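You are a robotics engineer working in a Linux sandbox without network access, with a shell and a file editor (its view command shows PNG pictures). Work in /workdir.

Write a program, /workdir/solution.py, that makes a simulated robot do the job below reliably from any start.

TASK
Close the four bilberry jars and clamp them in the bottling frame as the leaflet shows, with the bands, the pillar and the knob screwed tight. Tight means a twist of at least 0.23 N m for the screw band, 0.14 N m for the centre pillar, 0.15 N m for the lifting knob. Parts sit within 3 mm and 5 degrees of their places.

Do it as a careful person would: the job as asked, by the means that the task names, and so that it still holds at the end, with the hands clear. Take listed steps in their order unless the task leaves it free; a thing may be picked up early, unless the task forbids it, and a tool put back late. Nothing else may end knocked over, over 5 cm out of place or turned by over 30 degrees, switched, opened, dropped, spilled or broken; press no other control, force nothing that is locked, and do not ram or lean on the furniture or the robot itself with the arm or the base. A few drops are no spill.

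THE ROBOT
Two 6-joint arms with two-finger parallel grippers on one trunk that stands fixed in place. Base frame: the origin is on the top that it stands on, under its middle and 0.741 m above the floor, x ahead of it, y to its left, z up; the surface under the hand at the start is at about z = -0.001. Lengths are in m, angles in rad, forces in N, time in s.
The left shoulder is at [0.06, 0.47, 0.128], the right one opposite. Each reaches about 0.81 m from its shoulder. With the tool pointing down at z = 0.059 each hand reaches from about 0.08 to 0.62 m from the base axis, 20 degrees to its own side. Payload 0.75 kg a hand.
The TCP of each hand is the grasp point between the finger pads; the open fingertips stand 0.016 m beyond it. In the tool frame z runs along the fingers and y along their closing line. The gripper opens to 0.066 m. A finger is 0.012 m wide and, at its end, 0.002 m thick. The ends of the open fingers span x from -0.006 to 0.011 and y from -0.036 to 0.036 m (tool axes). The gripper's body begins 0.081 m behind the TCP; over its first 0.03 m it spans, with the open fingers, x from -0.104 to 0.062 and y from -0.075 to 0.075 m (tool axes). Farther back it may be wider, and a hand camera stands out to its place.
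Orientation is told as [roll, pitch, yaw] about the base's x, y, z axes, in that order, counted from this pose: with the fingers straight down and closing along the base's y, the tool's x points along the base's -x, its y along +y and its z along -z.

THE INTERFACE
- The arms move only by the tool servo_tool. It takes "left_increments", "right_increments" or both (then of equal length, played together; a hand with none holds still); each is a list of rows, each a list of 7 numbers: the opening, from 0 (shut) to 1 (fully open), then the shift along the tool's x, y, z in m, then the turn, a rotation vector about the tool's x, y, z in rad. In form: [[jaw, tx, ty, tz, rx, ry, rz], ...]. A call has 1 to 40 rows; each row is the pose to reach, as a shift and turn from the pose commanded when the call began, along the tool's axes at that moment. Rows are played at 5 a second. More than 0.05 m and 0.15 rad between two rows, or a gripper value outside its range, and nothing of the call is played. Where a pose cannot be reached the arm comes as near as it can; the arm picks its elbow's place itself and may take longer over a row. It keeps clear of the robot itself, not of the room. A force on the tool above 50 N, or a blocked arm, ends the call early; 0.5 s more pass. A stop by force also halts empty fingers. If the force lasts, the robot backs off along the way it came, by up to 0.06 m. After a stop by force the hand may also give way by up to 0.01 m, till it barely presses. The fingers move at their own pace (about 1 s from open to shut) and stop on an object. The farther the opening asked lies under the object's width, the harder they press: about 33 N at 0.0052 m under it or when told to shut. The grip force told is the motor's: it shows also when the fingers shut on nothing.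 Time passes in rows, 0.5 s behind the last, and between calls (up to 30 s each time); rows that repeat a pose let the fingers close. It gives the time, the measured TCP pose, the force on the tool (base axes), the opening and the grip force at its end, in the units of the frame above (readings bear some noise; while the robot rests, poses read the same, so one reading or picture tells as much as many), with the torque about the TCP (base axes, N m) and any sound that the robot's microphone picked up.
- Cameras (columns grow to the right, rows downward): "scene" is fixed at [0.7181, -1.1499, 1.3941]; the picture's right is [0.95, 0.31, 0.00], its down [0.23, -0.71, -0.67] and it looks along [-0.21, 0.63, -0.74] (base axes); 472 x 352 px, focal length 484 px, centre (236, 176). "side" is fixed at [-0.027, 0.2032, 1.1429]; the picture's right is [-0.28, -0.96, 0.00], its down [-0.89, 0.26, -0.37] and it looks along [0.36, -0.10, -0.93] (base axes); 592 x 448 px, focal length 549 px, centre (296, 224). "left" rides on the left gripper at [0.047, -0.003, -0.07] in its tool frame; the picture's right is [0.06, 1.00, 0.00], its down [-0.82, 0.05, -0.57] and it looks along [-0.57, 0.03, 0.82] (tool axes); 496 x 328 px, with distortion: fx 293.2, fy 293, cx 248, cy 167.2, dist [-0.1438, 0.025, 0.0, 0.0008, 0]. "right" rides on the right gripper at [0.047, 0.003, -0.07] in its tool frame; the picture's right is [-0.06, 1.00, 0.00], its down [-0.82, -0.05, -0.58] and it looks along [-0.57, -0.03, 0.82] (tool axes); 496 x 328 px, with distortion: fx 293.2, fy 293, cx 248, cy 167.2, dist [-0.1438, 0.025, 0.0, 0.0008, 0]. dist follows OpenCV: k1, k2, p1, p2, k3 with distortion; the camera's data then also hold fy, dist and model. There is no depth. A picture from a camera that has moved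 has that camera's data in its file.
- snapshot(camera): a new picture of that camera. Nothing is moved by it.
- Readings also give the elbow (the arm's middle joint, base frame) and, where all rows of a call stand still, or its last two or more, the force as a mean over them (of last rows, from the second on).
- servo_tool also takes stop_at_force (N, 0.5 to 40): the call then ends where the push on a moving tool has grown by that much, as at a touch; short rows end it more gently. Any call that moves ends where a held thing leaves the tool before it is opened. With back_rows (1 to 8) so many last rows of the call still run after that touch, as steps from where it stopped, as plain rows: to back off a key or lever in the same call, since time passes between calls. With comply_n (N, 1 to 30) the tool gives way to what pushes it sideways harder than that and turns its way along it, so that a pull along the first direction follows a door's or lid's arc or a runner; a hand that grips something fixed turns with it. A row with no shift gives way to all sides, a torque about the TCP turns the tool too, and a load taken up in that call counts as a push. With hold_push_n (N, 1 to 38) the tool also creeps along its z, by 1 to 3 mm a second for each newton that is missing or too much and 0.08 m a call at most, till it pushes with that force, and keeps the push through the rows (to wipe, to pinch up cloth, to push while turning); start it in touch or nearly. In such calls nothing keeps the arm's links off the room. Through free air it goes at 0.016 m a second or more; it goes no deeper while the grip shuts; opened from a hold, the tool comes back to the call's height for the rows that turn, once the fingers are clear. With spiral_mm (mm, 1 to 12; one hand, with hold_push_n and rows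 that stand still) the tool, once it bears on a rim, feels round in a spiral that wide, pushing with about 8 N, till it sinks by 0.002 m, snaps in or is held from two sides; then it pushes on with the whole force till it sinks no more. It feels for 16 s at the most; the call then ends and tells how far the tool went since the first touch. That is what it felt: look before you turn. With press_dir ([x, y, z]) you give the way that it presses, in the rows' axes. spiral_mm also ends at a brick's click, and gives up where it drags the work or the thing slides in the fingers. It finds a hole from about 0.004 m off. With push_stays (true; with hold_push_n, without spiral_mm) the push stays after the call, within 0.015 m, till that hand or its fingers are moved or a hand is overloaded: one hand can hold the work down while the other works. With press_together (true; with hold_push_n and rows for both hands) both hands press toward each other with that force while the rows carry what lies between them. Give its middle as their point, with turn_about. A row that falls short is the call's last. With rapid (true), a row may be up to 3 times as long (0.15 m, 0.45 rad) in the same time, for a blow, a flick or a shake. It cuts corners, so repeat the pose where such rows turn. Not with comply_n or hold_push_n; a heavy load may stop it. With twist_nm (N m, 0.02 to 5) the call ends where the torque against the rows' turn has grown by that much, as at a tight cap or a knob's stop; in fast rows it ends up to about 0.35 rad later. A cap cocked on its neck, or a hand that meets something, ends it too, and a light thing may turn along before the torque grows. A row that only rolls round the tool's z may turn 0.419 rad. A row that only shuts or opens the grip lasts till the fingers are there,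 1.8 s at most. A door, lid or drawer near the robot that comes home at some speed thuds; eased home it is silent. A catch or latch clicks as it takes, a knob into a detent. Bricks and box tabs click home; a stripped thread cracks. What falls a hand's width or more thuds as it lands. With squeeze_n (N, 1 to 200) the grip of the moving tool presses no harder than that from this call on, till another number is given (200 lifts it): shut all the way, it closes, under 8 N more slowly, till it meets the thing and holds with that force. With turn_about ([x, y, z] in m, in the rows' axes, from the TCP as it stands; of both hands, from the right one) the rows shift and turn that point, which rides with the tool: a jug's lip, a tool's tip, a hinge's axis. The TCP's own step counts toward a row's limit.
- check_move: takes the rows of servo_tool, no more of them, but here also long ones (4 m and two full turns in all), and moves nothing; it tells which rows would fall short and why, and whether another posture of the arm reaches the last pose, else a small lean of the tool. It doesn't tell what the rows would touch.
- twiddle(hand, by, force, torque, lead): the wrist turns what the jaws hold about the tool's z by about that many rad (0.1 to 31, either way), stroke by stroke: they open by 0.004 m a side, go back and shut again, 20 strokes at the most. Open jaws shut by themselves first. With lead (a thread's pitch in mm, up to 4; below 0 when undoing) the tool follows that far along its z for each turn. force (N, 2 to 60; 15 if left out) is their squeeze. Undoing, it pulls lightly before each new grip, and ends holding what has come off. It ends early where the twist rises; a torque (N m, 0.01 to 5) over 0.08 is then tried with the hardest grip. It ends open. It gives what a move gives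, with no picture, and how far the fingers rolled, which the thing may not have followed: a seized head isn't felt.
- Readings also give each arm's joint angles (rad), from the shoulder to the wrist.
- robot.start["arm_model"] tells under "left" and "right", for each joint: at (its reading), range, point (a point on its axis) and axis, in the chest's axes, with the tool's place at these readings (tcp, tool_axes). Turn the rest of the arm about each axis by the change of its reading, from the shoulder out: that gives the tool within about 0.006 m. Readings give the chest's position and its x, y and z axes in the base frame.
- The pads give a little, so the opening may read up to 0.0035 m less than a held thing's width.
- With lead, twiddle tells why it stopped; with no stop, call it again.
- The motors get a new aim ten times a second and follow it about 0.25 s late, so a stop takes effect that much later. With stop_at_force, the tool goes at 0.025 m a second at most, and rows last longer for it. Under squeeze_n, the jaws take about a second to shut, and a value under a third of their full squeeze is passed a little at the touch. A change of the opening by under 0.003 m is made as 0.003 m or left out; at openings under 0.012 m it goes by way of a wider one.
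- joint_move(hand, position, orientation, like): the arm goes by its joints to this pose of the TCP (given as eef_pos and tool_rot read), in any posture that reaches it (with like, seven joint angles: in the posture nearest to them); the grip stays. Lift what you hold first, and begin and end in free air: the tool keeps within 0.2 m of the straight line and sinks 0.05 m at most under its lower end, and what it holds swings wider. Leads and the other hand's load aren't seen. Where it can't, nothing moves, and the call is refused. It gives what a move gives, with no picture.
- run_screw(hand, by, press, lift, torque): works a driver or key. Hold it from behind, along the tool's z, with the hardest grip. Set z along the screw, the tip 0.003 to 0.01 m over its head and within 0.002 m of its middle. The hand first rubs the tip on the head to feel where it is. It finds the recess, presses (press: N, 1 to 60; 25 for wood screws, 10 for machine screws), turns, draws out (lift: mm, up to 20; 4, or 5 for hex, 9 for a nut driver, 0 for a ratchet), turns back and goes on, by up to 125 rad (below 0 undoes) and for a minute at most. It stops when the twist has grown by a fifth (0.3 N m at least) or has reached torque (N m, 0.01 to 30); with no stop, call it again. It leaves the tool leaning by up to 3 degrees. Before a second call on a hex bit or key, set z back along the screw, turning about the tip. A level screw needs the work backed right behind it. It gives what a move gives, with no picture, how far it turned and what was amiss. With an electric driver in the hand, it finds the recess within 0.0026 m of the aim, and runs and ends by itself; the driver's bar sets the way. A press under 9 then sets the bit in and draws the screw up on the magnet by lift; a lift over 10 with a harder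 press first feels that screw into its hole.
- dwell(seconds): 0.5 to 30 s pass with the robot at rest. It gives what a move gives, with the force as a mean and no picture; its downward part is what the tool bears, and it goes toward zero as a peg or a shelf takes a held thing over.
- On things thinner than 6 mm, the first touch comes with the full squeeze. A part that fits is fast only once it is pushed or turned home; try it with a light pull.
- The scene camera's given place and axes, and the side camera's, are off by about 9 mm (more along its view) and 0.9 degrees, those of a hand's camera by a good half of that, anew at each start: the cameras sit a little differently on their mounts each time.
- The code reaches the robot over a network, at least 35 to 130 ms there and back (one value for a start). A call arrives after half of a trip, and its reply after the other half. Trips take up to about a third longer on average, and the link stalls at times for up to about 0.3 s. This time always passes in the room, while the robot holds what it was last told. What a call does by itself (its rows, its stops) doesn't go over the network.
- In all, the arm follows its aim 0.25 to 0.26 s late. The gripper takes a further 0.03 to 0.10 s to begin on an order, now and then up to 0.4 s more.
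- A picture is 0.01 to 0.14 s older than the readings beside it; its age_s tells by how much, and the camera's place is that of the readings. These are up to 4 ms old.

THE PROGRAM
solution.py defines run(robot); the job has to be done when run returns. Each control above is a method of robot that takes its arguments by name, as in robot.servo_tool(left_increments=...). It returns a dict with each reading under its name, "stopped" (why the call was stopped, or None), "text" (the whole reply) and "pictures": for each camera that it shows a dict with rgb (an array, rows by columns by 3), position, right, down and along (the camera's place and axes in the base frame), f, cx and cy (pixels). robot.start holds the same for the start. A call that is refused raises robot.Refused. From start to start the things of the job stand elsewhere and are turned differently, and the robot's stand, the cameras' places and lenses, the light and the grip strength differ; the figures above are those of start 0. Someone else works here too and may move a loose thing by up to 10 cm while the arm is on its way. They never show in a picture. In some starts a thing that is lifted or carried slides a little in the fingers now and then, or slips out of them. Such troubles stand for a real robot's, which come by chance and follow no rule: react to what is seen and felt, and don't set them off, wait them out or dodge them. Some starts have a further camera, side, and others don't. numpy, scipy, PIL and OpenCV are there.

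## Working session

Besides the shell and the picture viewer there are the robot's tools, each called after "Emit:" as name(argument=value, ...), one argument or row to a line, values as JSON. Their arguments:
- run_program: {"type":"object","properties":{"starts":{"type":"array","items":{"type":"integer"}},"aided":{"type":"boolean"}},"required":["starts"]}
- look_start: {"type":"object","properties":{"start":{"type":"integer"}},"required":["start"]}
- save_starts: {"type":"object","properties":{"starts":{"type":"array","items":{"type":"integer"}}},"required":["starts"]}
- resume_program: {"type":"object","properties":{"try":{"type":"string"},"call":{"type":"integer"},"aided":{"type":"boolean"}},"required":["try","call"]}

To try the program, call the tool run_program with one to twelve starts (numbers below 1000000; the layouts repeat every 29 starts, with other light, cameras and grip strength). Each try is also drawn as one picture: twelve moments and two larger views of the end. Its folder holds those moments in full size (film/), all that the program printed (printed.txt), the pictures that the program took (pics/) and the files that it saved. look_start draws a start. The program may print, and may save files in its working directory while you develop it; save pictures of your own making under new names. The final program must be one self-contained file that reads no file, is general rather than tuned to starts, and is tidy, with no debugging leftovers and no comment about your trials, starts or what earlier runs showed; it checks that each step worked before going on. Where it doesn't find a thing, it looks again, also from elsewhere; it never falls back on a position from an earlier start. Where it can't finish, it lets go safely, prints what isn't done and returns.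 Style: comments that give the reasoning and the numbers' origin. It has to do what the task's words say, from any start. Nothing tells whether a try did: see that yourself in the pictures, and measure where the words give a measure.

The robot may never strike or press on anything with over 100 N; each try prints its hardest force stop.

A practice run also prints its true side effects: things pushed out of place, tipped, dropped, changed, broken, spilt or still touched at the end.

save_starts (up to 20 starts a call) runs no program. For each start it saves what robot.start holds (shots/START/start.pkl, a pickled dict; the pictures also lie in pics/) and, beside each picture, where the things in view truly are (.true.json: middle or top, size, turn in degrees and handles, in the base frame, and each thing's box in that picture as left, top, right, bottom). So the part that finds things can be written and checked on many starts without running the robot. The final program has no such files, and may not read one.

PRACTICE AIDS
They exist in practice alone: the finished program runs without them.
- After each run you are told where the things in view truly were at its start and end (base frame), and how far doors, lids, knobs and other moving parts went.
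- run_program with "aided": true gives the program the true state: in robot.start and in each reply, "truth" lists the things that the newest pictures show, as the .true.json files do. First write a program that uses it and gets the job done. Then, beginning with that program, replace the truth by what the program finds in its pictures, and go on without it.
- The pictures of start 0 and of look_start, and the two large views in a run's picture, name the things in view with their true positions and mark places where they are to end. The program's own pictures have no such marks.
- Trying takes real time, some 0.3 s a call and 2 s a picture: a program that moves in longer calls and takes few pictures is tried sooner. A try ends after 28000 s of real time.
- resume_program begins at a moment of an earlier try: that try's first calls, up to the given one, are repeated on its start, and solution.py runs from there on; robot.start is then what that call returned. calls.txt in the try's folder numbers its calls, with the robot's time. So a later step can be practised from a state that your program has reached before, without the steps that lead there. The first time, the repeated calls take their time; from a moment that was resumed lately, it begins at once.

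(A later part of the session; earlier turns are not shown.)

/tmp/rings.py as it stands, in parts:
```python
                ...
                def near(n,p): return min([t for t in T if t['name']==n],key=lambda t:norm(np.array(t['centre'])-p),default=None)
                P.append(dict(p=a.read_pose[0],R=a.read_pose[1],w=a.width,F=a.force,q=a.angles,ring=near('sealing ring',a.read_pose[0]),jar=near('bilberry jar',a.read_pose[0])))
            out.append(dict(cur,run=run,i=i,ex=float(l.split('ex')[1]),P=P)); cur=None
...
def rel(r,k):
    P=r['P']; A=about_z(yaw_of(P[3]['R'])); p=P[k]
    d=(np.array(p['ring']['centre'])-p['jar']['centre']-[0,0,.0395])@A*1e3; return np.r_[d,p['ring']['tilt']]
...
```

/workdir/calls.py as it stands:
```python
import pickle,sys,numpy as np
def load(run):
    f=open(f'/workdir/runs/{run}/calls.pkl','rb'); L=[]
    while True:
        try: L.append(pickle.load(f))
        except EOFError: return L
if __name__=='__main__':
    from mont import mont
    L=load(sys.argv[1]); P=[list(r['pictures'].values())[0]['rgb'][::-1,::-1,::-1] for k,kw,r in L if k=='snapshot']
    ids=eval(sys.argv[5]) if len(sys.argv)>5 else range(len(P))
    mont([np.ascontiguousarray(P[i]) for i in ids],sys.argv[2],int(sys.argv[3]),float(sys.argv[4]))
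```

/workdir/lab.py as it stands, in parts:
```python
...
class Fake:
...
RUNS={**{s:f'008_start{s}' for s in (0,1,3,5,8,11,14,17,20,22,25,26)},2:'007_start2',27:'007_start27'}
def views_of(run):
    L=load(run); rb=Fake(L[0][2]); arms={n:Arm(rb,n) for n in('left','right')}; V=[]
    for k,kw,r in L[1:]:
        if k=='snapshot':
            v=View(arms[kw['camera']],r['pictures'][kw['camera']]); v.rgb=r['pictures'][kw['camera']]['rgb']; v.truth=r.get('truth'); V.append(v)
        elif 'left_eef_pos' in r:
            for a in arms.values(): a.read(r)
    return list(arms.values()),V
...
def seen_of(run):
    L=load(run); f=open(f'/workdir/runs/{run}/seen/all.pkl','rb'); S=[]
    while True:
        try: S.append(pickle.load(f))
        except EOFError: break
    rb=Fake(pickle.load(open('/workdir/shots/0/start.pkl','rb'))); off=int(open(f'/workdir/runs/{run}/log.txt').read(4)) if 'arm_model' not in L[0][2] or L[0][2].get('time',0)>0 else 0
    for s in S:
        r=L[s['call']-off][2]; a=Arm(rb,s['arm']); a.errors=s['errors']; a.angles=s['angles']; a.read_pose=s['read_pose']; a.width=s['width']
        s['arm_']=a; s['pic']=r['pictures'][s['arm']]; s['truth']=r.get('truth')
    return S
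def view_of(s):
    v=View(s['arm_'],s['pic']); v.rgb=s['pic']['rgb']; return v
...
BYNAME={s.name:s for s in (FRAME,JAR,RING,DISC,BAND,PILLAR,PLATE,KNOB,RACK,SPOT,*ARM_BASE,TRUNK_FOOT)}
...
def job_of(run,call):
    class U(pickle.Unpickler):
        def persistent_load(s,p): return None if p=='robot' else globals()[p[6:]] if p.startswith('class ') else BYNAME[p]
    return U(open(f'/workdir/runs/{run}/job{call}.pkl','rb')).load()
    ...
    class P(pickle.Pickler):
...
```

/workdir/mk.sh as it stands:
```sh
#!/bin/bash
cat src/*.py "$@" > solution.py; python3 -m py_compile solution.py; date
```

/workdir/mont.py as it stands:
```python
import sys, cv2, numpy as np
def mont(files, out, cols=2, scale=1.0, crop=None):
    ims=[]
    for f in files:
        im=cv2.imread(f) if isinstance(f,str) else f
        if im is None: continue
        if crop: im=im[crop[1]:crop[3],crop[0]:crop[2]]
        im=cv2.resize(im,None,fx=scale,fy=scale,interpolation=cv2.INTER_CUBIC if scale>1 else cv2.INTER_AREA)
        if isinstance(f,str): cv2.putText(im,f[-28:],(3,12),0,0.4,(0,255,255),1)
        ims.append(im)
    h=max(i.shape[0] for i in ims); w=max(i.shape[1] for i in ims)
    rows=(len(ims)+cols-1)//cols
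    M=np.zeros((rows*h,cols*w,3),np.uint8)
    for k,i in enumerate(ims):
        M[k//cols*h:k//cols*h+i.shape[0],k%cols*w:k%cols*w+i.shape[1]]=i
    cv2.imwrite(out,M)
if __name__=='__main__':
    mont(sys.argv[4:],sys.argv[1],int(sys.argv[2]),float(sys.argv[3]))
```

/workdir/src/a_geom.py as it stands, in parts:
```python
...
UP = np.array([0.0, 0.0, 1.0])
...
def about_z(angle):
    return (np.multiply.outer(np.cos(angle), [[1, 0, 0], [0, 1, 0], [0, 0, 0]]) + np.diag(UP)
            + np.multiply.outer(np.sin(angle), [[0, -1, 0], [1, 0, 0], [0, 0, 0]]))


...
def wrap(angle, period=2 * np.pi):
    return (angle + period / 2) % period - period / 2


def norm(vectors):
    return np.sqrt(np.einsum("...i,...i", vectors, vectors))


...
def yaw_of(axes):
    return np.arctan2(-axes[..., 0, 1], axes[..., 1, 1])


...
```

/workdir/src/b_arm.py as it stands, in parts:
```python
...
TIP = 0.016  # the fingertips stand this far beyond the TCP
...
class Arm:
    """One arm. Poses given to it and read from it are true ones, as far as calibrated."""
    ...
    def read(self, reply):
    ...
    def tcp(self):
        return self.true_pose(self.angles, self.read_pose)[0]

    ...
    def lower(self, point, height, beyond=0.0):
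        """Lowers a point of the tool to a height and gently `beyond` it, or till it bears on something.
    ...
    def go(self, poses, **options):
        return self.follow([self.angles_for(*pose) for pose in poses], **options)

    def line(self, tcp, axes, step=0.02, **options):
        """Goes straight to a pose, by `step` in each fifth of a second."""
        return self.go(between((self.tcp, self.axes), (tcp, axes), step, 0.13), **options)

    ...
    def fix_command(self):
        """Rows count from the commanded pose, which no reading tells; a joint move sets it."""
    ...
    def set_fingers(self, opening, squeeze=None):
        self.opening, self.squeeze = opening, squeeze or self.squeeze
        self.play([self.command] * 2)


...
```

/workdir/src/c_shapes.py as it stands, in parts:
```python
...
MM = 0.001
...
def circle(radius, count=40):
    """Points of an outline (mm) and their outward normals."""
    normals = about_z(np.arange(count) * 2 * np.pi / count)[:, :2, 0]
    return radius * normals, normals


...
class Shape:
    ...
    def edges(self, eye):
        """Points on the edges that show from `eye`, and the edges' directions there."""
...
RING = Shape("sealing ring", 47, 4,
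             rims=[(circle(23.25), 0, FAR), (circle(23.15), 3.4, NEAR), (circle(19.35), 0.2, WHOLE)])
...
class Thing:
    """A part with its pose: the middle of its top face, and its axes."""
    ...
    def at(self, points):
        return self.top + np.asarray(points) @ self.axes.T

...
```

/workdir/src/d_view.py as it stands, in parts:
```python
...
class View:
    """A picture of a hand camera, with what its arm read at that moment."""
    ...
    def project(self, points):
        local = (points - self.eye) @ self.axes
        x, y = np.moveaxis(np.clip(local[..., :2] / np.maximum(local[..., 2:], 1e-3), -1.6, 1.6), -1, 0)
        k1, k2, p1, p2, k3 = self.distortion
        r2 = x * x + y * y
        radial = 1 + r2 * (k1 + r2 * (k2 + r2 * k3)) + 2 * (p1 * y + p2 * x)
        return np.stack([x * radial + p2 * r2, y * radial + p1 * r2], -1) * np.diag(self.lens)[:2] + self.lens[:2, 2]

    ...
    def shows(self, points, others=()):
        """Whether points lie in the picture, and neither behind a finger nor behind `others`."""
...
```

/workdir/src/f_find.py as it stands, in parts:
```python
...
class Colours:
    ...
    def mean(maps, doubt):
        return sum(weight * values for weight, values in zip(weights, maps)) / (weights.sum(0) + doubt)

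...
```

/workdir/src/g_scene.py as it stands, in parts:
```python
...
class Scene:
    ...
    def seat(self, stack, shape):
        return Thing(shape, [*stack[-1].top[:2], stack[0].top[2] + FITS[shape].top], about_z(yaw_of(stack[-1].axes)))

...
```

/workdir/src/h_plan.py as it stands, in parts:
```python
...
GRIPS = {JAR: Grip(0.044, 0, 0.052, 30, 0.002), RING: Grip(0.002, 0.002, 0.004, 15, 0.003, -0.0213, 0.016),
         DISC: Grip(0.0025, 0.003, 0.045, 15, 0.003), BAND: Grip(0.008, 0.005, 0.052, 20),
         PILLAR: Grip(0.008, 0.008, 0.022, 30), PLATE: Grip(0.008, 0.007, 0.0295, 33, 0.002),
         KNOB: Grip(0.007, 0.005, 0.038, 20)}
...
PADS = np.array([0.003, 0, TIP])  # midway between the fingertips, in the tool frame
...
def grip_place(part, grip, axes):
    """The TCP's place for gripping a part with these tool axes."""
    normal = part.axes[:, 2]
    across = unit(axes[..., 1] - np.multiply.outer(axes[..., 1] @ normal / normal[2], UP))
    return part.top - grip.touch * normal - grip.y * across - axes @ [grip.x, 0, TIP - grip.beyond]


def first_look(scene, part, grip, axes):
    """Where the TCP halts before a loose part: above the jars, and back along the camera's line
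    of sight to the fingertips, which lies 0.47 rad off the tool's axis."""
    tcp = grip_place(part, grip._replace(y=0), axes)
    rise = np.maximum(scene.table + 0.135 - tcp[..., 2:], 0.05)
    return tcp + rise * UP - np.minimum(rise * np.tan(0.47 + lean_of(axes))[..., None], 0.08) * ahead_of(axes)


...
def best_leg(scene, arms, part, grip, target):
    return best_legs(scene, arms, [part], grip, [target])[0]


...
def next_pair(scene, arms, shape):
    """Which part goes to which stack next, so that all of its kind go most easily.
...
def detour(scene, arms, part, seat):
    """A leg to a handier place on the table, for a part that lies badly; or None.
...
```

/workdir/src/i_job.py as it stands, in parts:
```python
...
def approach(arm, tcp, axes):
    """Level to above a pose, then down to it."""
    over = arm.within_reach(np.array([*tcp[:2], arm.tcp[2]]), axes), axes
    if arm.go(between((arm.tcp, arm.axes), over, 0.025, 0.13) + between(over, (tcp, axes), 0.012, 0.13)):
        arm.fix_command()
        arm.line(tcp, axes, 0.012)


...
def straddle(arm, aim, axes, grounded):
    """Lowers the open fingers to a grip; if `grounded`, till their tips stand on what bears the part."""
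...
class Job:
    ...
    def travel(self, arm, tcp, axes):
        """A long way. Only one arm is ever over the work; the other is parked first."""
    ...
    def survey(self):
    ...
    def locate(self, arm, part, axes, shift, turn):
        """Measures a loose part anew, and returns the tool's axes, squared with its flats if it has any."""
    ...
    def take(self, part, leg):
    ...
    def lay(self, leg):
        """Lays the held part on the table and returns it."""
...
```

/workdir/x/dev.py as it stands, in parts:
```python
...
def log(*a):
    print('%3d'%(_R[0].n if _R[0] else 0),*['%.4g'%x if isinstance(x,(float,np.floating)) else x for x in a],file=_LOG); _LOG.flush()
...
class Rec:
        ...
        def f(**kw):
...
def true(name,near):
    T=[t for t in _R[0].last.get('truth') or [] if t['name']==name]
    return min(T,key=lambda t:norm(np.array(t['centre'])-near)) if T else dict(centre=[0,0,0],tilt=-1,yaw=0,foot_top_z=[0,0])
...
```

```bash
cd /workdir && cat > /tmp/knob.py <<'E'
import glob,re,sys
kind=sys.argv[1]
for d in sorted(sum((glob.glob('runs/%s*'%p) for p in sys.argv[2:]),[])):
    try: L=open(d+'/log.txt').read().split('\n')
    except: continue
    on=False; o=[]
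    for l in L:
        if '=====' in l:
            on=kind in l
            if on: o.append('|'+('L' if ' left ' in l else 'R'))
        if not on: continue
        n=lambda s:[float(x) for x in re.findall(r'-?\d+\.?\d*(?:e[-+]\d+)?',s)]
        if 'held' in l and 'SEE' in l: v=n(l.split(' d ')[1]); o.append('h(%.1f,%.1f)'%(v[0],v[2]))
        if 'target' in l: v=n(l.split('sup')[1]); o.append('t%.2f'%v[0])
        if ' pose ' in l:
            v=n(l.split('pose')[1]); s='%.1f'%v[2]
            if s!=o[-1]: o.append(s)
        if 'STIR' in l: o.append('s')
        if 'SCREWED' in l: v=n(l.split('SCREWED')[1]); o.append('=%.0frad %.1f'%(v[0],v[2]))
    print(d[5:].replace('_start','/'),' '.join(o))
E
python3 /tmp/knob.py knob 043 044 045; python3 - <<'E'
from PIL import Image
im=Image.open('/workdir/runs/045_start142/film.png'); print(im.size)
import os; print(sorted(os.listdir('/workdir/runs/045_start142/film')))
E
```

```text
043/114 |L h(-0.2,0.4) t0.67 6.7 =38rad 1.0
043/61 |R h(-0.3,0.4) t0.70 7.8 =38rad -2.8
043/66 |R 0.1 |L h(0.1,0.0) t0.69 7.2 =38rad 0.8
043/69 |L h(0.1,-0.3) t0.58 7.3 =38rad 0.7
043/72 |L h(-0.8,-0.5) t0.72 10.1 s 9.4 =40rad 0.7
043/73 
043/74 |L h(0.3,-3.1) t0.74 9.3 =38rad -2.7
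043/81 |L h(-1.6,-1.9) t0.76 10.5 s 7.0 =36rad -5.9
043/82 |L h(0.1,-0.5) t0.67 7.2 =38rad 0.1
043/83 |R 0.6 |L h(1.0,-3.9) t0.67 9.2 =38rad -2.3
043/84 |L h(1.2,-4.2) t0.71 9.4 =38rad -4.0
043/86 |L h(0.6,-3.0) t0.74 11.5 s 9.1 =38rad -3.2
044/100 |L h(0.1,-0.1) t0.71 7.1 =38rad 1.1
044/104 |L h(0.2,0.1) t0.68 9.7 s 7.2 =38rad -2.5
044/105 |L h(1.2,-4.0) t0.74 12.8 s 11.1 s 9.1 =38rad -0.1
044/87 |L h(0.4,-3.0) t0.65 8.9 =38rad -1.0
044/88 |L h(-1.1,0.3) t0.62 7.1 =38rad -2.5
044/89 |L 0.4 |R h(1.1,-0.7) t0.69 8.8 =38rad -4.1
044/91 |R -0.5 |L h(-0.3,-0.1) t0.71 8.2 =38rad -1.0
044/92 |L
044/93 |L 1.0 |L h(-0.3,-0.1) t0.72 7.2 =38rad -2.9
044/94 
044/97 |L h(-0.1,0.4) t0.66 7.3 =38rad -0.2
044/99 |R 0.5 |L h(1.6,-4.4) t0.62 12.6 s 9.8 s 9.6 s 9.4 =38rad -2.4
045/116 |L h(-0.6,-0.4) t0.72 7.5 =38rad -2.1
045/118 |L 0.7 |R h(0.8,-0.9) t0.60 8.7 =38rad 0.1
045/121 |L h(0.3,0.5) t0.64 7.7 =38rad 0.4
045/123 |L 0.1 |R h(0.5,-0.7) t0.65 11.4 s 11.1 s 10.8 s 11.0 =39rad -4.6
045/125 |L h(-0.9,0.7) t0.75 9.3 =39rad 0.4
045/128 |R 0.9 |L h(1.2,-3.9) t0.66 10.0 s 9.9 s 9.8 s 9.8 =38rad 0.4
045/135 |L h(-0.1,-0.3) t0.68 7.5 =38rad -1.6
045/136 |L h(0.3,-0.0) t0.58 7.2 =38rad -0.3
045/137 |R 1.2 |L h(0.6,-0.1) t0.70 7.9 =38rad -0.7
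045/138 
045/142 |L h(0.0,0.3) t0.62 9.7 s 9.7 s 9.7 s 9.8
045/143 |L h(1.4,-4.2) t0.69 12.4 s 9.8 s 9.8 s 9.8 =38rad -1.0
(1280, 1000)
['00_0s.png', '01_52s.png', '02_118s.png', '03_196s.png', '04_299s.png', '05_469s.png', '06_642s.png', '07_884s.png', '08_1096s.png', '09_1352s.png', '10_1584s.png', '11_1905s.png']
```

```bash
cd /workdir
cat > /tmp/a.py <<'E'
from lab import *
K=[]
for d in sorted(glob.glob('runs/04[345]_*')):
    run=d[5:]
    for s in seen_of(run):
        if s['shape']=='lifting knob' or (s['shape']=='keeper plate' and s['txt']=='target'): s['run']=run; s.pop('arm_'); K.append(s)
pickle.dump(K,open('/tmp/knobs.pkl','wb'))
E
python3 - < /tmp/a.py; cat > /tmp/kn.py <<'E'
from lab import *
K=pickle.load(open('/tmp/knobs.pkl','rb')); rb=Fake(pickle.load(open('/workdir/shots/0/start.pkl','rb')))
for s in K:
    a=Arm(rb,s['arm']); a.errors=s['errors']; a.angles=s['angles']; a.read_pose=s['read_pose']; a.width=s['width']; s['arm_']=a; s['guess']=Thing(BYNAME[s['shape']],s['gtop'],s['gaxes']); s['thing']=Thing(BYNAME[s['shape']],s['top'],s['axes'])
def crop(s,t,size=370,gam=.45,dots=True,h=None):
    v=view_of(s); P=v.project(t.at(t.shape.edges((v.eye-t.top)@t.axes)[0])); c=(P.max(0)+P.min(0))/2; h=h or (P.max(0)-P.min(0)).max()*.68; k=size/2/h
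    M=np.array([[-k,0,size/2+k*c[0]],[0,-k,size/2+k*c[1]]]); im=cv2.warpAffine((255*(np.clip(v.image[...,::-1],0,255)/255)**gam).astype('u1'),M,(size,size),flags=cv2.INTER_CUBIC)
    if dots:
        for p in P: cv2.circle(im,tuple(int(x) for x in np.round(16*(M@np.r_[p,1]))),16,(0,255,0),-1,cv2.LINE_AA,4)
    cv2.putText(im,s['run']+' '+s['txt'],(2,12),0,.45,(0,255,255),1); return im
E
cat /tmp/kn.py - > /tmp/a.py <<'E'
rows=[]
for runs in (['043_start84','044_start105','045_start142','045_start136'],):
    for txt,idx in (('take',-1),('held',-1)):
        rows.append(np.hstack([(lambda s:crop(s,s['thing']))([s for s in K if s['run']==r and s['txt']==txt][idx]) for r in runs]))
    rows.append(np.hstack([(lambda s:crop(s,s['guess']))([s for s in K if s['run']==r and s['txt']=='held'][-1]) for r in runs]))
cv2.imwrite('/tmp/m.jpg',np.vstack(rows))
E
python3 - < /tmp/a.py
```

```text
(no output)
```

View /tmp/m.jpg

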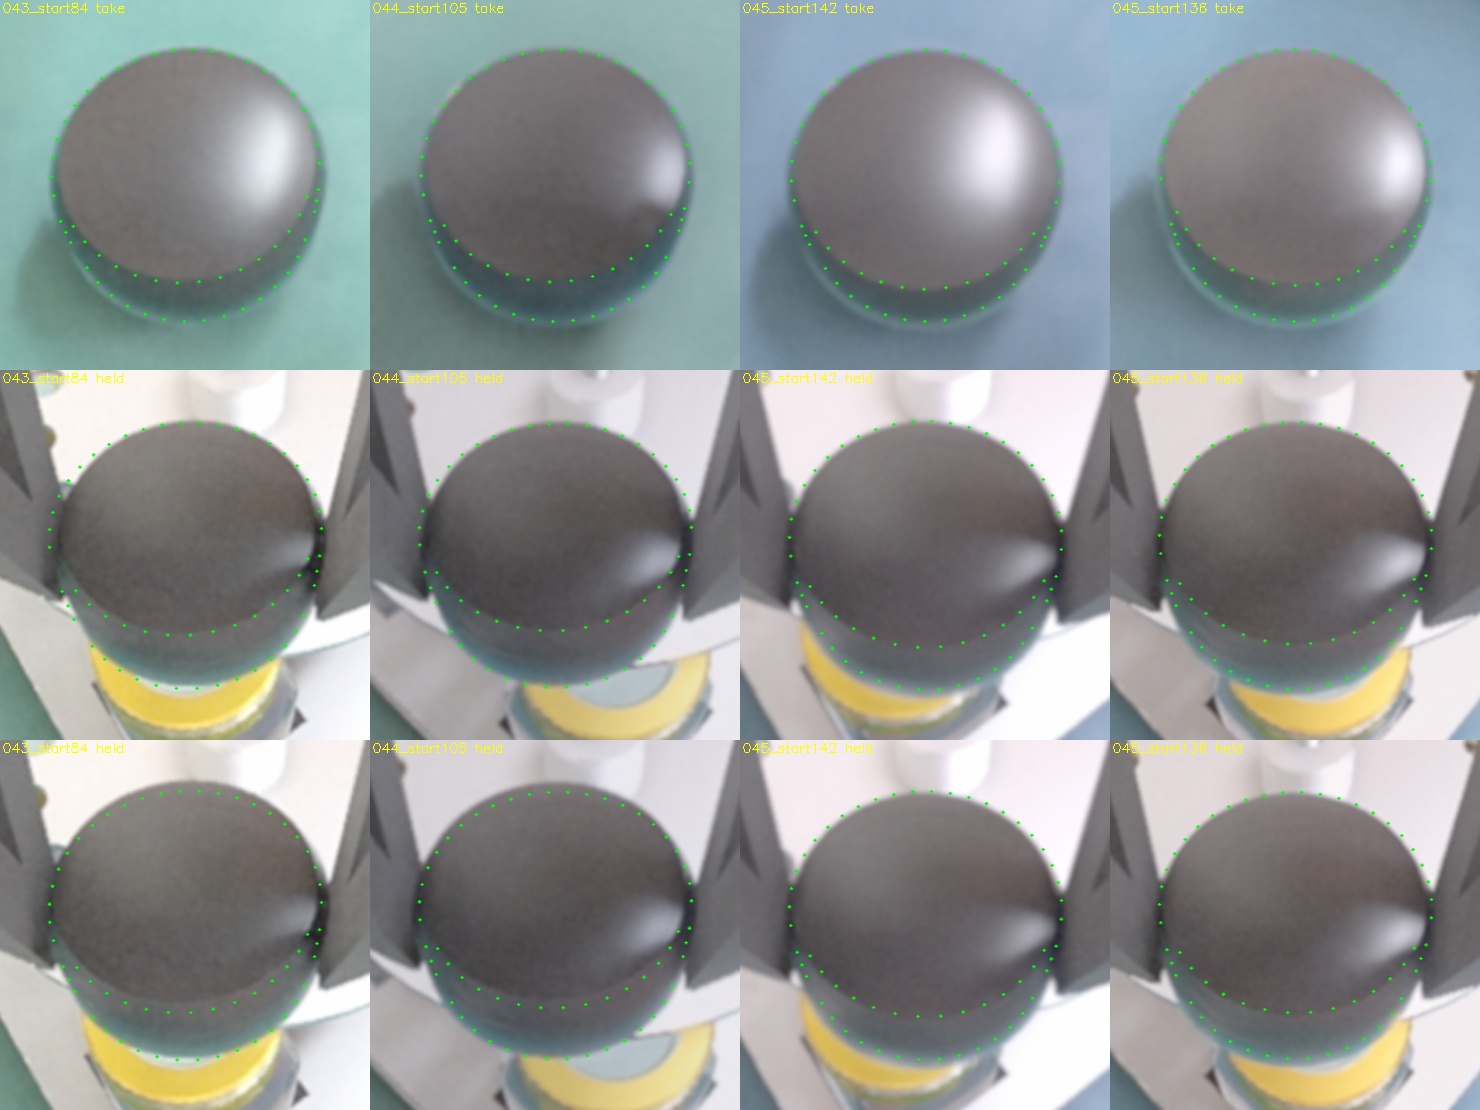

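```bash
cd /workdir && cat > x/e7.py <<'E'
def run(robot):
    job=Job(Rec(robot)); out=[]
    try:
        job.survey(); sc=job.scene
        part,stack=next_pair(sc,job.arms,RING)
        leg=detour(sc,job.arms,part,sc.seat(stack,RING)); job.take(part,leg); part=job.lay(leg)
        arm=leg.arm; grip=GRIPS[RING]; home=part.top.copy()
        base=best_leg(sc,[arm],part,grip,part).take; rng=np.random.default_rng(1)
        job.travel(arm,first_look(sc,part,grip,base),base); job.locate(arm,part,base,.005,.2)
        def T():
            t=true('sealing ring',part.top); return np.r_[t['centre'],t['tilt'],t['yaw']]
        off=None
        for k in range(64):
            opening,squeeze=[(0,15),(.003,200),(.0037,200),(0,4)][k%4]
            axes=about_z(rng.uniform(-.25,.25))@base
            arm.grip,arm.opening,arm.squeeze=grip,grip.gape,200
            approach(arm,grip_place(part,grip,axes)+.016*UP,axes)
            try: job.locate(arm,part,axes,.002,.05)
            except Trouble as e: log('TROUBLE',e)
            off=part.top-T()[:3]
            aim=grip_place(part,grip,axes)+axes@PADS
            straddle(arm,aim,axes,True); t0=T()
            arm.set_fingers(opening,squeeze); w,f=arm.width,arm.pinch
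            arm.go([(arm.tcp+r*MM*UP+(home-part.top)*[1,1,0]*max(r-9,0)/20,arm.axes) for r in (1,3,6,9,12,18,26)]); t1=T(); w1,f1=arm.width,arm.pinch
            if not arm.command_known: arm.fix_command()
            arm.line(np.r_[arm.tcp[:2],aim[2]+TIP+.010],arm.axes); arm.lower(PADS,aim[2]+.0025); t2=T()
            arm.set_fingers(arm.width+.012); t3=T()
            arm.line(arm.tcp+.016*UP,arm.axes,.012); t4=T(); A=about_z(yaw_of(arm.axes))
            rec=dict(v=k%4,w=w,f=f,w1=w1,f1=f1,phase=t0[4]-np.degrees(yaw_of(axes)),lift=t1[2]-t0[2],tilt=t1[3],h=t2[2]-t0[2],d=(t3-t2)[:3]@A,d2=(t4-t3)[:3]@A); out.append(rec); _pk.dump(out,open('out.pkl','wb'))
            part.top=np.r_[(t4[:3]+off)[:2],home[2]]; part.axes=np.eye(3)
    except Exception: log('FATAL',_tb.format_exc())
E
./mk.sh x/dev.py x/e7.py
```

```text
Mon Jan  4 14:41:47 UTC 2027
```

Emit:
run_program(
  starts=[138,128,123,94],
  aided=true,
)

```text
start 138: the program ran to its end; ended at 1313 s after 936 calls; force stops 0; side effects: none; picture: runs/046_start138/film.png
truly, at the start (base frame, m): bottling frame middle [0.373, 0.03, 0.017], turned -94.0 degrees; bilberry jar middle [0.166, 0.078, 0.035], turned 36.0 degrees; sealing ring middle [0.323, -0.142, 0.02], turned -90.0 degrees; glass disc middle [0.181, -0.028, 0.0], turned -107.0 degrees; bilberry jar middle [0.28, 0.303, 0.035], turned -34.0 degrees; sealing ring middle [0.397, -0.141, 0.02], turned -90.0 degrees; glass disc middle [0.367, -0.22, 0.0], turned 107.0 degrees; bilberry jar middle [0.504, 0.243, 0.035], turned 14.0 degrees; sealing ring middle [0.471, -0.141, 0.02], turned -90.0 degrees; glass disc middle [0.576, -0.22, 0.0], turned -111.0 degrees; bilberry jar middle [0.415, 0.247, 0.035], turned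 -6.0 degrees; sealing ring middle [0.545, -0.141, 0.02], turned -90.0 degrees; glass disc middle [0.554, 0.042, 0.0], turned 94.0 degrees; keeper plate middle [0.435, 0.518, 0.005], turned 73.0 degrees; screw band middle [0.256, -0.369, 0.004], turned 68.0 degrees; screw band middle [0.096, -0.063, 0.004], turned 5.0 degrees
truly, at the end (base frame, m): bottling frame middle [0.373, 0.03, 0.017], turned -94.0 degrees; bilberry jar middle [0.166, 0.078, 0.035], turned 36.0 degrees; sealing ring middle [0.323, -0.141, 0.02], turned -90.0 degrees; glass disc middle [0.181, -0.028, 0.0], turned -107.0 degrees; bilberry jar middle [0.28, 0.303, 0.035], turned -34.0 degrees; sealing ring middle [0.108, -0.193, -0.004], turned -93.0 degrees; glass disc middle [0.367, -0.22, 0.0], turned 107.0 degrees; bilberry jar middle [0.504, 0.243, 0.035], turned 14.0 degrees; sealing ring middle [0.471, -0.141, 0.02], turned -90.0 degrees; glass disc middle [0.576, -0.22, 0.0], turned -111.0 degrees; bilberry jar middle [0.415, 0.247, 0.035], turned -6.0 degrees; sealing ring middle [0.545, -0.141, 0.02], turned -90.0 degrees; glass disc middle [0.554, 0.042, 0.0], turned 94.0 degrees; keeper plate middle [0.435, 0.518, 0.005], turned 73.0 degrees; screw band middle [0.256, -0.369, 0.004], turned 68.0 degrees; screw band middle [0.096, -0.063, 0.004], turned 5.0 degrees

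start 128: the program ran to its end; ended at 1392 s after 948 calls; force stops 0; side effects: none; picture: runs/046_start128/film.png
truly, at the start (base frame, m): bottling frame middle [0.351, 0.031, 0.019], turned -91.0 degrees; bilberry jar middle [0.163, 0.129, 0.037], turned 81.0 degrees; sealing ring middle [0.309, -0.198, 0.022], turned -81.0 degrees; glass disc middle [0.534, -0.384, 0.002], turned 20.0 degrees; bilberry jar middle [0.175, 0.271, 0.037], turned -44.0 degrees; sealing ring middle [0.382, -0.186, 0.022], turned -81.0 degrees; glass disc middle [0.445, -0.435, 0.002], turned -48.0 degrees; bilberry jar middle [0.269, 0.193, 0.037], turned 170.0 degrees; sealing ring middle [0.455, -0.174, 0.022], turned -81.0 degrees; glass disc middle [0.181, -0.173, 0.002], turned -14.0 degrees; bilberry jar middle [0.567, 0.27, 0.037], turned 32.0 degrees; sealing ring middle [0.528, -0.162, 0.022], turned -81.0 degrees; glass disc middle [0.508, 0.025, 0.002], turned 29.0 degrees; keeper plate middle [0.292, 0.451, 0.007], turned -75.0 degrees; screw band middle [0.477, -0.297, 0.006], turned 163.0 degrees; screw band middle [0.145, -0.269, 0.006], turned -29.0 degrees
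truly, at the end (base frame, m): bottling frame middle [0.351, 0.031, 0.019], turned -91.0 degrees; bilberry jar middle [0.163, 0.129, 0.037], turned 81.0 degrees; sealing ring middle [0.087, -0.18, -0.002], turned -131.0 degrees; glass disc middle [0.534, -0.384, 0.002], turned 20.0 degrees; bilberry jar middle [0.175, 0.271, 0.037], turned -44.0 degrees; sealing ring middle [0.382, -0.187, 0.022], turned -81.0 degrees; glass disc middle [0.445, -0.435, 0.002], turned -48.0 degrees; bilberry jar middle [0.269, 0.193, 0.037], turned 170.0 degrees; sealing ring middle [0.455, -0.175, 0.022], turned -80.0 degrees; glass disc middle [0.181, -0.173, 0.002], turned -14.0 degrees; bilberry jar middle [0.567, 0.27, 0.037], turned 32.0 degrees; sealing ring middle [0.528, -0.163, 0.022], turned -80.0 degrees; glass disc middle [0.508, 0.025, 0.002], turned 29.0 degrees; keeper plate middle [0.292, 0.451, 0.007], turned -75.0 degrees; screw band middle [0.477, -0.297, 0.006], turned 163.0 degrees; screw band middle [0.145, -0.269, 0.006], turned -29.0 degrees

start 123: the program ran to its end; ended at 1426 s after 948 calls; force stops 0; side effects: none; picture: runs/046_start123/film.png
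truly, at the start (base frame, m): bottling frame middle [0.321, -0.019, 0.022], turned -82.0 degrees; bilberry jar middle [0.1, 0.241, 0.039], turned 43.0 degrees; sealing ring middle [0.296, -0.191, 0.025], turned -78.0 degrees; glass disc middle [0.427, -0.424, 0.005], turned -169.0 degrees; bilberry jar middle [0.132, 0.073, 0.039], turned 168.0 degrees; sealing ring middle [0.368, -0.175, 0.025], turned -78.0 degrees; glass disc middle [0.526, -0.36, 0.005], turned -5.0 degrees; bilberry jar middle [0.489, 0.014, 0.039], turned 20.0 degrees; sealing ring middle [0.441, -0.159, 0.025], turned -78.0 degrees; glass disc middle [0.117, -0.098, 0.005], turned 155.0 degrees; bilberry jar middle [0.33, 0.216, 0.039], turned -51.0 degrees; sealing ring middle [0.513, -0.144, 0.025], turned -78.0 degrees; glass disc middle [0.507, -0.276, 0.005], turned -94.0 degrees; keeper plate middle [0.326, 0.395, 0.01], turned 91.0 degrees; screw band middle [0.396, -0.28, 0.009], turned -77.0 degrees; screw band middle [0.152, -0.211, 0.009], turned -89.0 degrees
truly, at the end (base frame, m): bottling frame middle [0.321, -0.019, 0.022], turned -82.0 degrees; bilberry jar middle [0.1, 0.241, 0.039], turned 43.0 degrees; sealing ring middle [0.296, -0.192, 0.025], turned -77.0 degrees; glass disc middle [0.427, -0.424, 0.005], turned -169.0 degrees; bilberry jar middle [0.132, 0.073, 0.039], turned 168.0 degrees; sealing ring middle [0.086, -0.282, 0.001], turned -152.0 degrees; glass disc middle [0.526, -0.36, 0.005], turned -5.0 degrees; bilberry jar middle [0.489, 0.014, 0.039], turned 20.0 degrees; sealing ring middle [0.44, -0.16, 0.025], turned -77.0 degrees; glass disc middle [0.117, -0.098, 0.005], turned 155.0 degrees; bilberry jar middle [0.33, 0.216, 0.039], turned -51.0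 degrees; sealing ring middle [0.513, -0.144, 0.025], turned -77.0 degrees; glass disc middle [0.507, -0.276, 0.005], turned -94.0 degrees; keeper plate middle [0.326, 0.395, 0.01], turned 91.0 degrees; screw band middle [0.396, -0.28, 0.009], turned -77.0 degrees; screw band middle [0.152, -0.211, 0.009], turned -89.0 degrees

start 94: the program ran to its end; ended at 1400 s after 948 calls; force stops 0; side effects: none; picture: runs/046_start94/film.png
truly, at the start (base frame, m): bottling frame middle [0.321, -0.019, 0.022], turned -82.0 degrees; bilberry jar middle [0.1, 0.241, 0.039], turned 43.0 degrees; sealing ring middle [0.296, -0.191, 0.025], turned -78.0 degrees; glass disc middle [0.427, -0.424, 0.005], turned -169.0 degrees; bilberry jar middle [0.132, 0.073, 0.039], turned 168.0 degrees; sealing ring middle [0.368, -0.175, 0.025], turned -78.0 degrees; glass disc middle [0.526, -0.36, 0.005], turned -5.0 degrees; bilberry jar middle [0.489, 0.014, 0.039], turned 20.0 degrees; sealing ring middle [0.441, -0.159, 0.025], turned -78.0 degrees; glass disc middle [0.117, -0.098, 0.005], turned 155.0 degrees; bilberry jar middle [0.33, 0.216, 0.039], turned -51.0 degrees; sealing ring middle [0.513, -0.144, 0.025], turned -78.0 degrees; glass disc middle [0.507, -0.276, 0.005], turned -94.0 degrees; keeper plate middle [0.326, 0.395, 0.01], turned 91.0 degrees; screw band middle [0.396, -0.28, 0.009], turned -77.0 degrees; screw band middle [0.152, -0.211, 0.009], turned -89.0 degrees
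truly, at the end (base frame, m): bottling frame middle [0.321, -0.019, 0.022], turned -82.0 degrees; bilberry jar middle [0.1, 0.241, 0.039], turned 43.0 degrees; sealing ring middle [0.297, -0.193, 0.025], turned -77.0 degrees; glass disc middle [0.427, -0.424, 0.005], turned -169.0 degrees; bilberry jar middle [0.132, 0.073, 0.039], turned 168.0 degrees; sealing ring middle [0.088, -0.276, 0.001], turned -94.0 degrees; glass disc middle [0.526, -0.36, 0.005], turned -5.0 degrees; bilberry jar middle [0.489, 0.014, 0.039], turned 20.0 degrees; sealing ring middle [0.442, -0.16, 0.025], turned -77.0 degrees; glass disc middle [0.117, -0.098, 0.005], turned 155.0 degrees; bilberry jar middle [0.33, 0.216, 0.039], turned -51.0 degrees; sealing ring middle [0.514, -0.143, 0.025], turned -77.0 degrees; glass disc middle [0.507, -0.276, 0.005], turned -94.0 degrees; keeper plate middle [0.326, 0.395, 0.01], turned 91.0 degrees; screw band middle [0.396, -0.28, 0.009], turned -77.0 degrees; screw band middle [0.152, -0.211, 0.009], turned -89.0 degrees
```

```bash
cd /workdir; cat > /tmp/a.py <<'E'
from lab import *
O=[dict(o,run=d[-3:]) for d in sorted(glob.glob('runs/046*')) for o in pickle.load(open(d+'/out.pkl','rb'))]
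for v in range(4):
    G=[o for o in O if o['v']==v]; g=lambda k:np.array([o[k] for o in G])
    pc=lambda x:np.percentile(x,[0,10,50,90,100]).round(1)
    print(v,len(G),'w',pc(g('w')*1e3),'f',pc(g('f')),'f1',pc(g('f1')),'lift',pc(g('lift')*1e3),'tilt',pc(g('tilt')),'h',pc(g('h')*1e3)); print('   dy',np.unique((g('d')[:,1]*1e3).round(),return_counts=True))
    for o in G:
        if abs(o['d'][1])>.0025 or norm(o['d2'])>.002: print('    ',o['run'],o['w'],o['w1'],o['f1'],round(o['phase']),o['d']*1e3,o['d2']*1e3)
G=[o for o in O if o['v']==0]; ph=np.radians([o['phase'] for o in G]); w=np.array([o['w'] for o in G])*1e3; w-=w.mean()
print({n:round(abs((w*np.exp(1j*n*ph)).mean())/w.std(),2) for n in (8,10,12,14,16,18,20,24,28,32,36)})
E
python3 - < /tmp/a.py; grep -c TROUBLE runs/046*/log.txt
```

```text
0 64 w [3.  3.2 4.  4.3 4.4] f [12.4 15.6 17.  17.4 17.6] f1 [12.9 16.1 17.  17.3 17.8] lift [24. 25. 26. 27. 28.] tilt [0. 0. 0. 1. 1.] h [1. 1. 2. 3. 4.]
   dy (array([-6., -3.,  0.,  1.,  5.,  6.]), array([ 2,  1, 50,  9,  1,  1]))
     123 0.0033 0.0033 16.7 -131 [ 1.32 -2.88 -1.  ] [0. 0. 0.]
     128 0.0032 0.0032 16.8 -100 [ 0.54 -6.06  0.  ] [ 2.65  1.72 17.  ]
     128 0.0032 0.0032 12.9 -135 [-0.66  5.34 -3.  ] [-0.88 -0.48  0.  ]
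     138 0.003 0.003 16.3 -130 [-0.06  6.08 -2.  ] [0. 0. 0.]
     t94 0.0032 0.0032 16.9 -161 [ 0.56 -6.06 -1.  ] [ 3.14  1.78 16.  ]
1 64 w [2.5 3.6 4.3 4.6 4.6] f [ 0.1  4.5  7.   9.9 33.2] f1 [ 0.   4.7  6.9 10.2 33.3] lift [-4. 25. 26. 27. 31.] tilt [0. 0. 0. 1. 1.] h [-4.  1.  2.  3.  4.]
   dy (array([-1.,  0.,  1.,  5.]), array([ 1, 53,  9,  1]))
     t94 0.0036 0.0036 4.8 -163 [-1.23  5.24 -1.  ] [0. 0. 0.]
2 64 w [3.4 3.6 4.3 5.2 5.9] f [ 0.   0.5  4.8 33.  33.7] f1 [ 0.   0.1  5.3 33.3 33.5] lift [ 0.  0. 26. 28. 32.] tilt [0. 0. 0. 1. 1.] h [0. 0. 1. 3. 4.]
   dy (array([-5., -2., -1.,  0.,  1.,  3.,  4.,  6.]), array([ 1,  2,  3, 47,  8,  1,  1,  1]))
     123 0.0056 0.0046 0.1 -131 [0.59 4.08 0.  ] [-1.1   0.89  0.  ]
     123 0.0043 0.0043 0.0 -164 [-0.11 -5.    0.  ] [0. 0. 0.]
     138 0.0044 0.0042 0.0 -133 [-1.  3. 11.] [  1.  -4. -11.]
     138 0.0036 0.0036 2.8 -163 [-1.    5.92 -3.  ] [0. 0. 0.]
3 64 w [ 3.2  3.6  4.3  8.1 15. ] f [ 2.1  3.1  5.2 10.7 13.5] f1 [ 0.1  3.4  5.2 11.2 25.8] lift [ 0. 24. 26. 27. 28.] tilt [0. 0. 0. 1. 1.] h [0.  0.3 2.  3.  4. ]
   dy (array([-4., -2.,  0.,  1.,  5.]), array([ 1,  3, 53,  5,  2]))
     128 0.0032 0.0032 12.7 -132 [-0.14  5.   -2.  ] [0. 0. 0.]
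     128 0.0036 0.004 5.3 -161 [ 1.22 -3.94 -4.  ] [0. 0. 0.]
     t94 0.0032 0.0032 13.2 -164 [0.08 5.1  0.  ] [ 0.  0. -3.]
{8: np.float64(0.06), 10: np.float64(0.32), 12: np.float64(0.66), 14: np.float64(0.24), 16: np.float64(0.08), 18: np.float64(0.09), 20: np.float64(0.1), 24: np.float64(0.16), 28: np.float64(0.15), 32: np.float64(0.1), 36: np.float64(0.15)}
runs/046_start123/log.txt:0
runs/046_start128/log.txt:1
runs/046_start138/log.txt:0
runs/046_start94/log.txt:1
```

```bash
cd /workdir && cat > /tmp/a.py <<'E'
from lab import *
O=[dict(o,run=d[-3:]) for d in sorted(glob.glob('runs/046*')) for o in pickle.load(open(d+'/out.pkl','rb'))]
for v in (0,1):
    G=sorted([(wrap(o['phase']+132,30),o['w1']*1e3,abs(o['d'][1])>.0025) for o in O if o['v']==v]); print(' '.join('%.0f:%.1f%s'%(p,w,'!'*int(b)) for p,w,b in G))
E
python3 - < /tmp/a.py;  cat /tmp/rings.py - > /tmp/a.py <<'E'
for arm in ('left','right'):
    G=sorted([(wrap(r['P'][3]['ring']['yaw']-np.degrees(yaw_of(r['P'][3]['R']))+132,30),r['P'][3]['w']*1e3,rel(r,4)[3]>1 and rel(r,4)[3]<170) for r in R if r['arm']==arm]); print(' '.join('%.0f:%.1f%s'%(p,w,'!'*int(b)) for p,w,b in G))
E
python3 - < /tmp/a.py
```

```text
-15:4.3 -15:4.2 -14:4.3 -14:4.3 -14:4.3 -14:4.2 -13:4.3 -13:4.2 -13:4.2 -13:4.0 -12:4.2 -11:4.0 -11:4.2 -11:4.0 -11:4.0 -11:4.0 -10:4.2 -9:4.0 -9:4.0 -8:3.8 -8:3.4 -8:3.8 -7:3.6 -7:3.6 -7:3.4 -7:3.6 -6:3.2 -5:4.0 -5:3.3 -5:3.0 -4:3.2 -3:3.2 -3:3.2! -2:3.2 -2:3.0 -2:3.2 -0:3.2 0:3.3 0:3.3 1:3.3! 1:3.2! 1:3.3 2:3.2! 2:3.0! 3:3.2 4:4.0 4:3.8 6:3.8 6:3.6 6:4.0 8:4.0 8:4.0 8:4.0 9:4.2 10:4.2 11:4.0 11:4.4 12:4.3 13:4.3 14:4.3 14:4.4 15:4.2 15:4.2 15:4.2
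-15:4.6 -15:4.3 -14:4.4 -13:4.3 -13:4.6 -11:4.3 -11:4.3 -10:4.2 -9:4.3 -8:4.2 -8:4.2 -7:3.2 -7:4.3 -7:4.3 -6:3.3 -6:4.0 -6:4.3 -6:4.0 -5:4.0 -5:3.8 -4:2.5 -3:3.0 -2:3.6 -2:4.0 -1:3.6 -1:3.6! -0:3.6 -0:4.0 1:4.0 1:3.6 2:4.2 2:3.8 2:4.0 2:3.0 3:4.0 3:4.3 3:4.0 4:4.0 4:4.2 4:4.3 4:3.3 5:3.2 5:4.4 6:4.4 6:4.2 6:4.2 7:4.4 7:4.2 7:4.6 8:4.4 9:4.3 10:4.4 11:4.3 12:4.7 12:4.6 12:4.3 12:4.3 13:4.3 13:4.6 13:4.6 14:4.6 14:4.6 14:4.6 15:4.6
-15:4.3 -14:4.3 -14:4.0 -14:4.3 -14:4.3 -14:3.9 -14:4.1 -14:4.3 -13:4.1 -13:4.1 -12:3.9 -11:4.3 -11:3.8 -11:4.1 -10:4.2 -9:3.8 -9:3.6 -8:3.1 -8:3.6 -7:3.0! -7:3.3 -7:3.5 -7:3.8 -7:3.5 -7:3.2! -7:3.5 -6:4.0 -6:3.5 -5:3.4 -5:3.3 -5:3.8 -5:3.1 -5:3.1 -5:3.1 -5:3.0 -5:3.2! -5:3.4 -4:3.0 -4:3.0 -4:3.0 -4:3.5 -4:2.8 -4:3.0 -3:3.2! -3:3.6! -3:3.5 -3:3.2 -3:3.8 -2:3.6 -2:3.2! -1:3.2 -1:3.6 -1:3.3 -1:3.4 -1:3.4 -1:3.5 -1:3.2 -0:3.5 0:3.2 1:3.7 1:3.2 1:3.8 1:3.4 2:3.5 3:3.2 3:3.7 4:4.2 4:4.0 4:3.8 5:4.0 5:3.6 5:3.5 6:4.2 6:4.0 7:4.2 7:3.6 7:4.0 7:4.2 8:4.1 9:4.3 9:4.3 9:4.3 10:4.3 10:4.3 10:4.3 10:4.2 11:4.1 11:4.3 11:4.1 12:4.1 12:4.2 13:4.1 13:4.3 13:3.9 14:4.3 15:4.2 15:4.4 15:4.3
-15:4.2 -15:4.3 -15:4.2 -15:4.0 -14:4.3 -12:3.8 -12:3.8 -12:4.0 -12:4.3 -7:3.7 -6:3.6 -6:3.3 -4:3.0 -4:3.3 -3:3.3! -3:3.4 -3:3.0 -2:3.0! -1:3.4 -1:3.2 -1:3.6 -1:3.3 -0:3.5 1:3.5 2:3.8 3:3.8 3:3.8 4:3.8 4:4.1 4:3.7 4:4.2 4:3.5 4:3.5 5:3.9 5:4.2 5:4.2 6:3.9 6:4.1 6:4.0 7:4.0 7:4.0 8:4.3 8:4.1 9:4.2 9:4.1 9:4.4 12:4.5 13:4.3 14:4.2 15:4.2
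```

```bash
cd /workdir
cat > /tmp/a.py <<'E'
from lab import *
run='044_start92'; print([os.path.basename(f) for f in sorted(glob.glob(f'runs/{run}/job9*.pkl'))])
job=job_of(run,max(int(f.split('job')[1][:-4]) for f in glob.glob(f'runs/{run}/job*.pkl'))); L=load(run); arms={a.name:a for a in job.arms}; V=[]
for i,(k,kw,r) in enumerate(L):
    if k=='snapshot':
        if i>930: v=View(arms[kw['camera']],r['pictures'][kw['camera']]); v.rgb=r['pictures'][kw['camera']]['rgb']; v.i=i; V.append(v)
    elif 'left_eef_pos' in r:
        for a in arms.values(): a.read(r)
p=np.array([.454,.089,job.scene.table+.018]); V=sorted([v for v in V if v.shows(p)],key=lambda v:norm(v.eye-p))[:8]; ims=[]
for v in V:
    c=v.project(p); size=370; h=.04*293/norm(v.eye-p); k=size/2/h; M=np.array([[-k,0,size/2+k*c[0]],[0,-k,size/2+k*c[1]]]); im=cv2.warpAffine((255*(np.clip(v.image[...,::-1],0,255)/255)**.5).astype('u1'),M,(size,size),flags=cv2.INTER_CUBIC); cv2.putText(im,'%d %.2f'%(v.i,norm(v.eye-p)),(2,12),0,.45,(0,255,255),1); ims.append(im)
cv2.imwrite('/tmp/m.jpg',np.vstack([np.hstack(ims[:4]),np.hstack(ims[4:8])]))
E
python3 - < /tmp/a.py
```

```text
['job913.pkl', 'job934.pkl']
```

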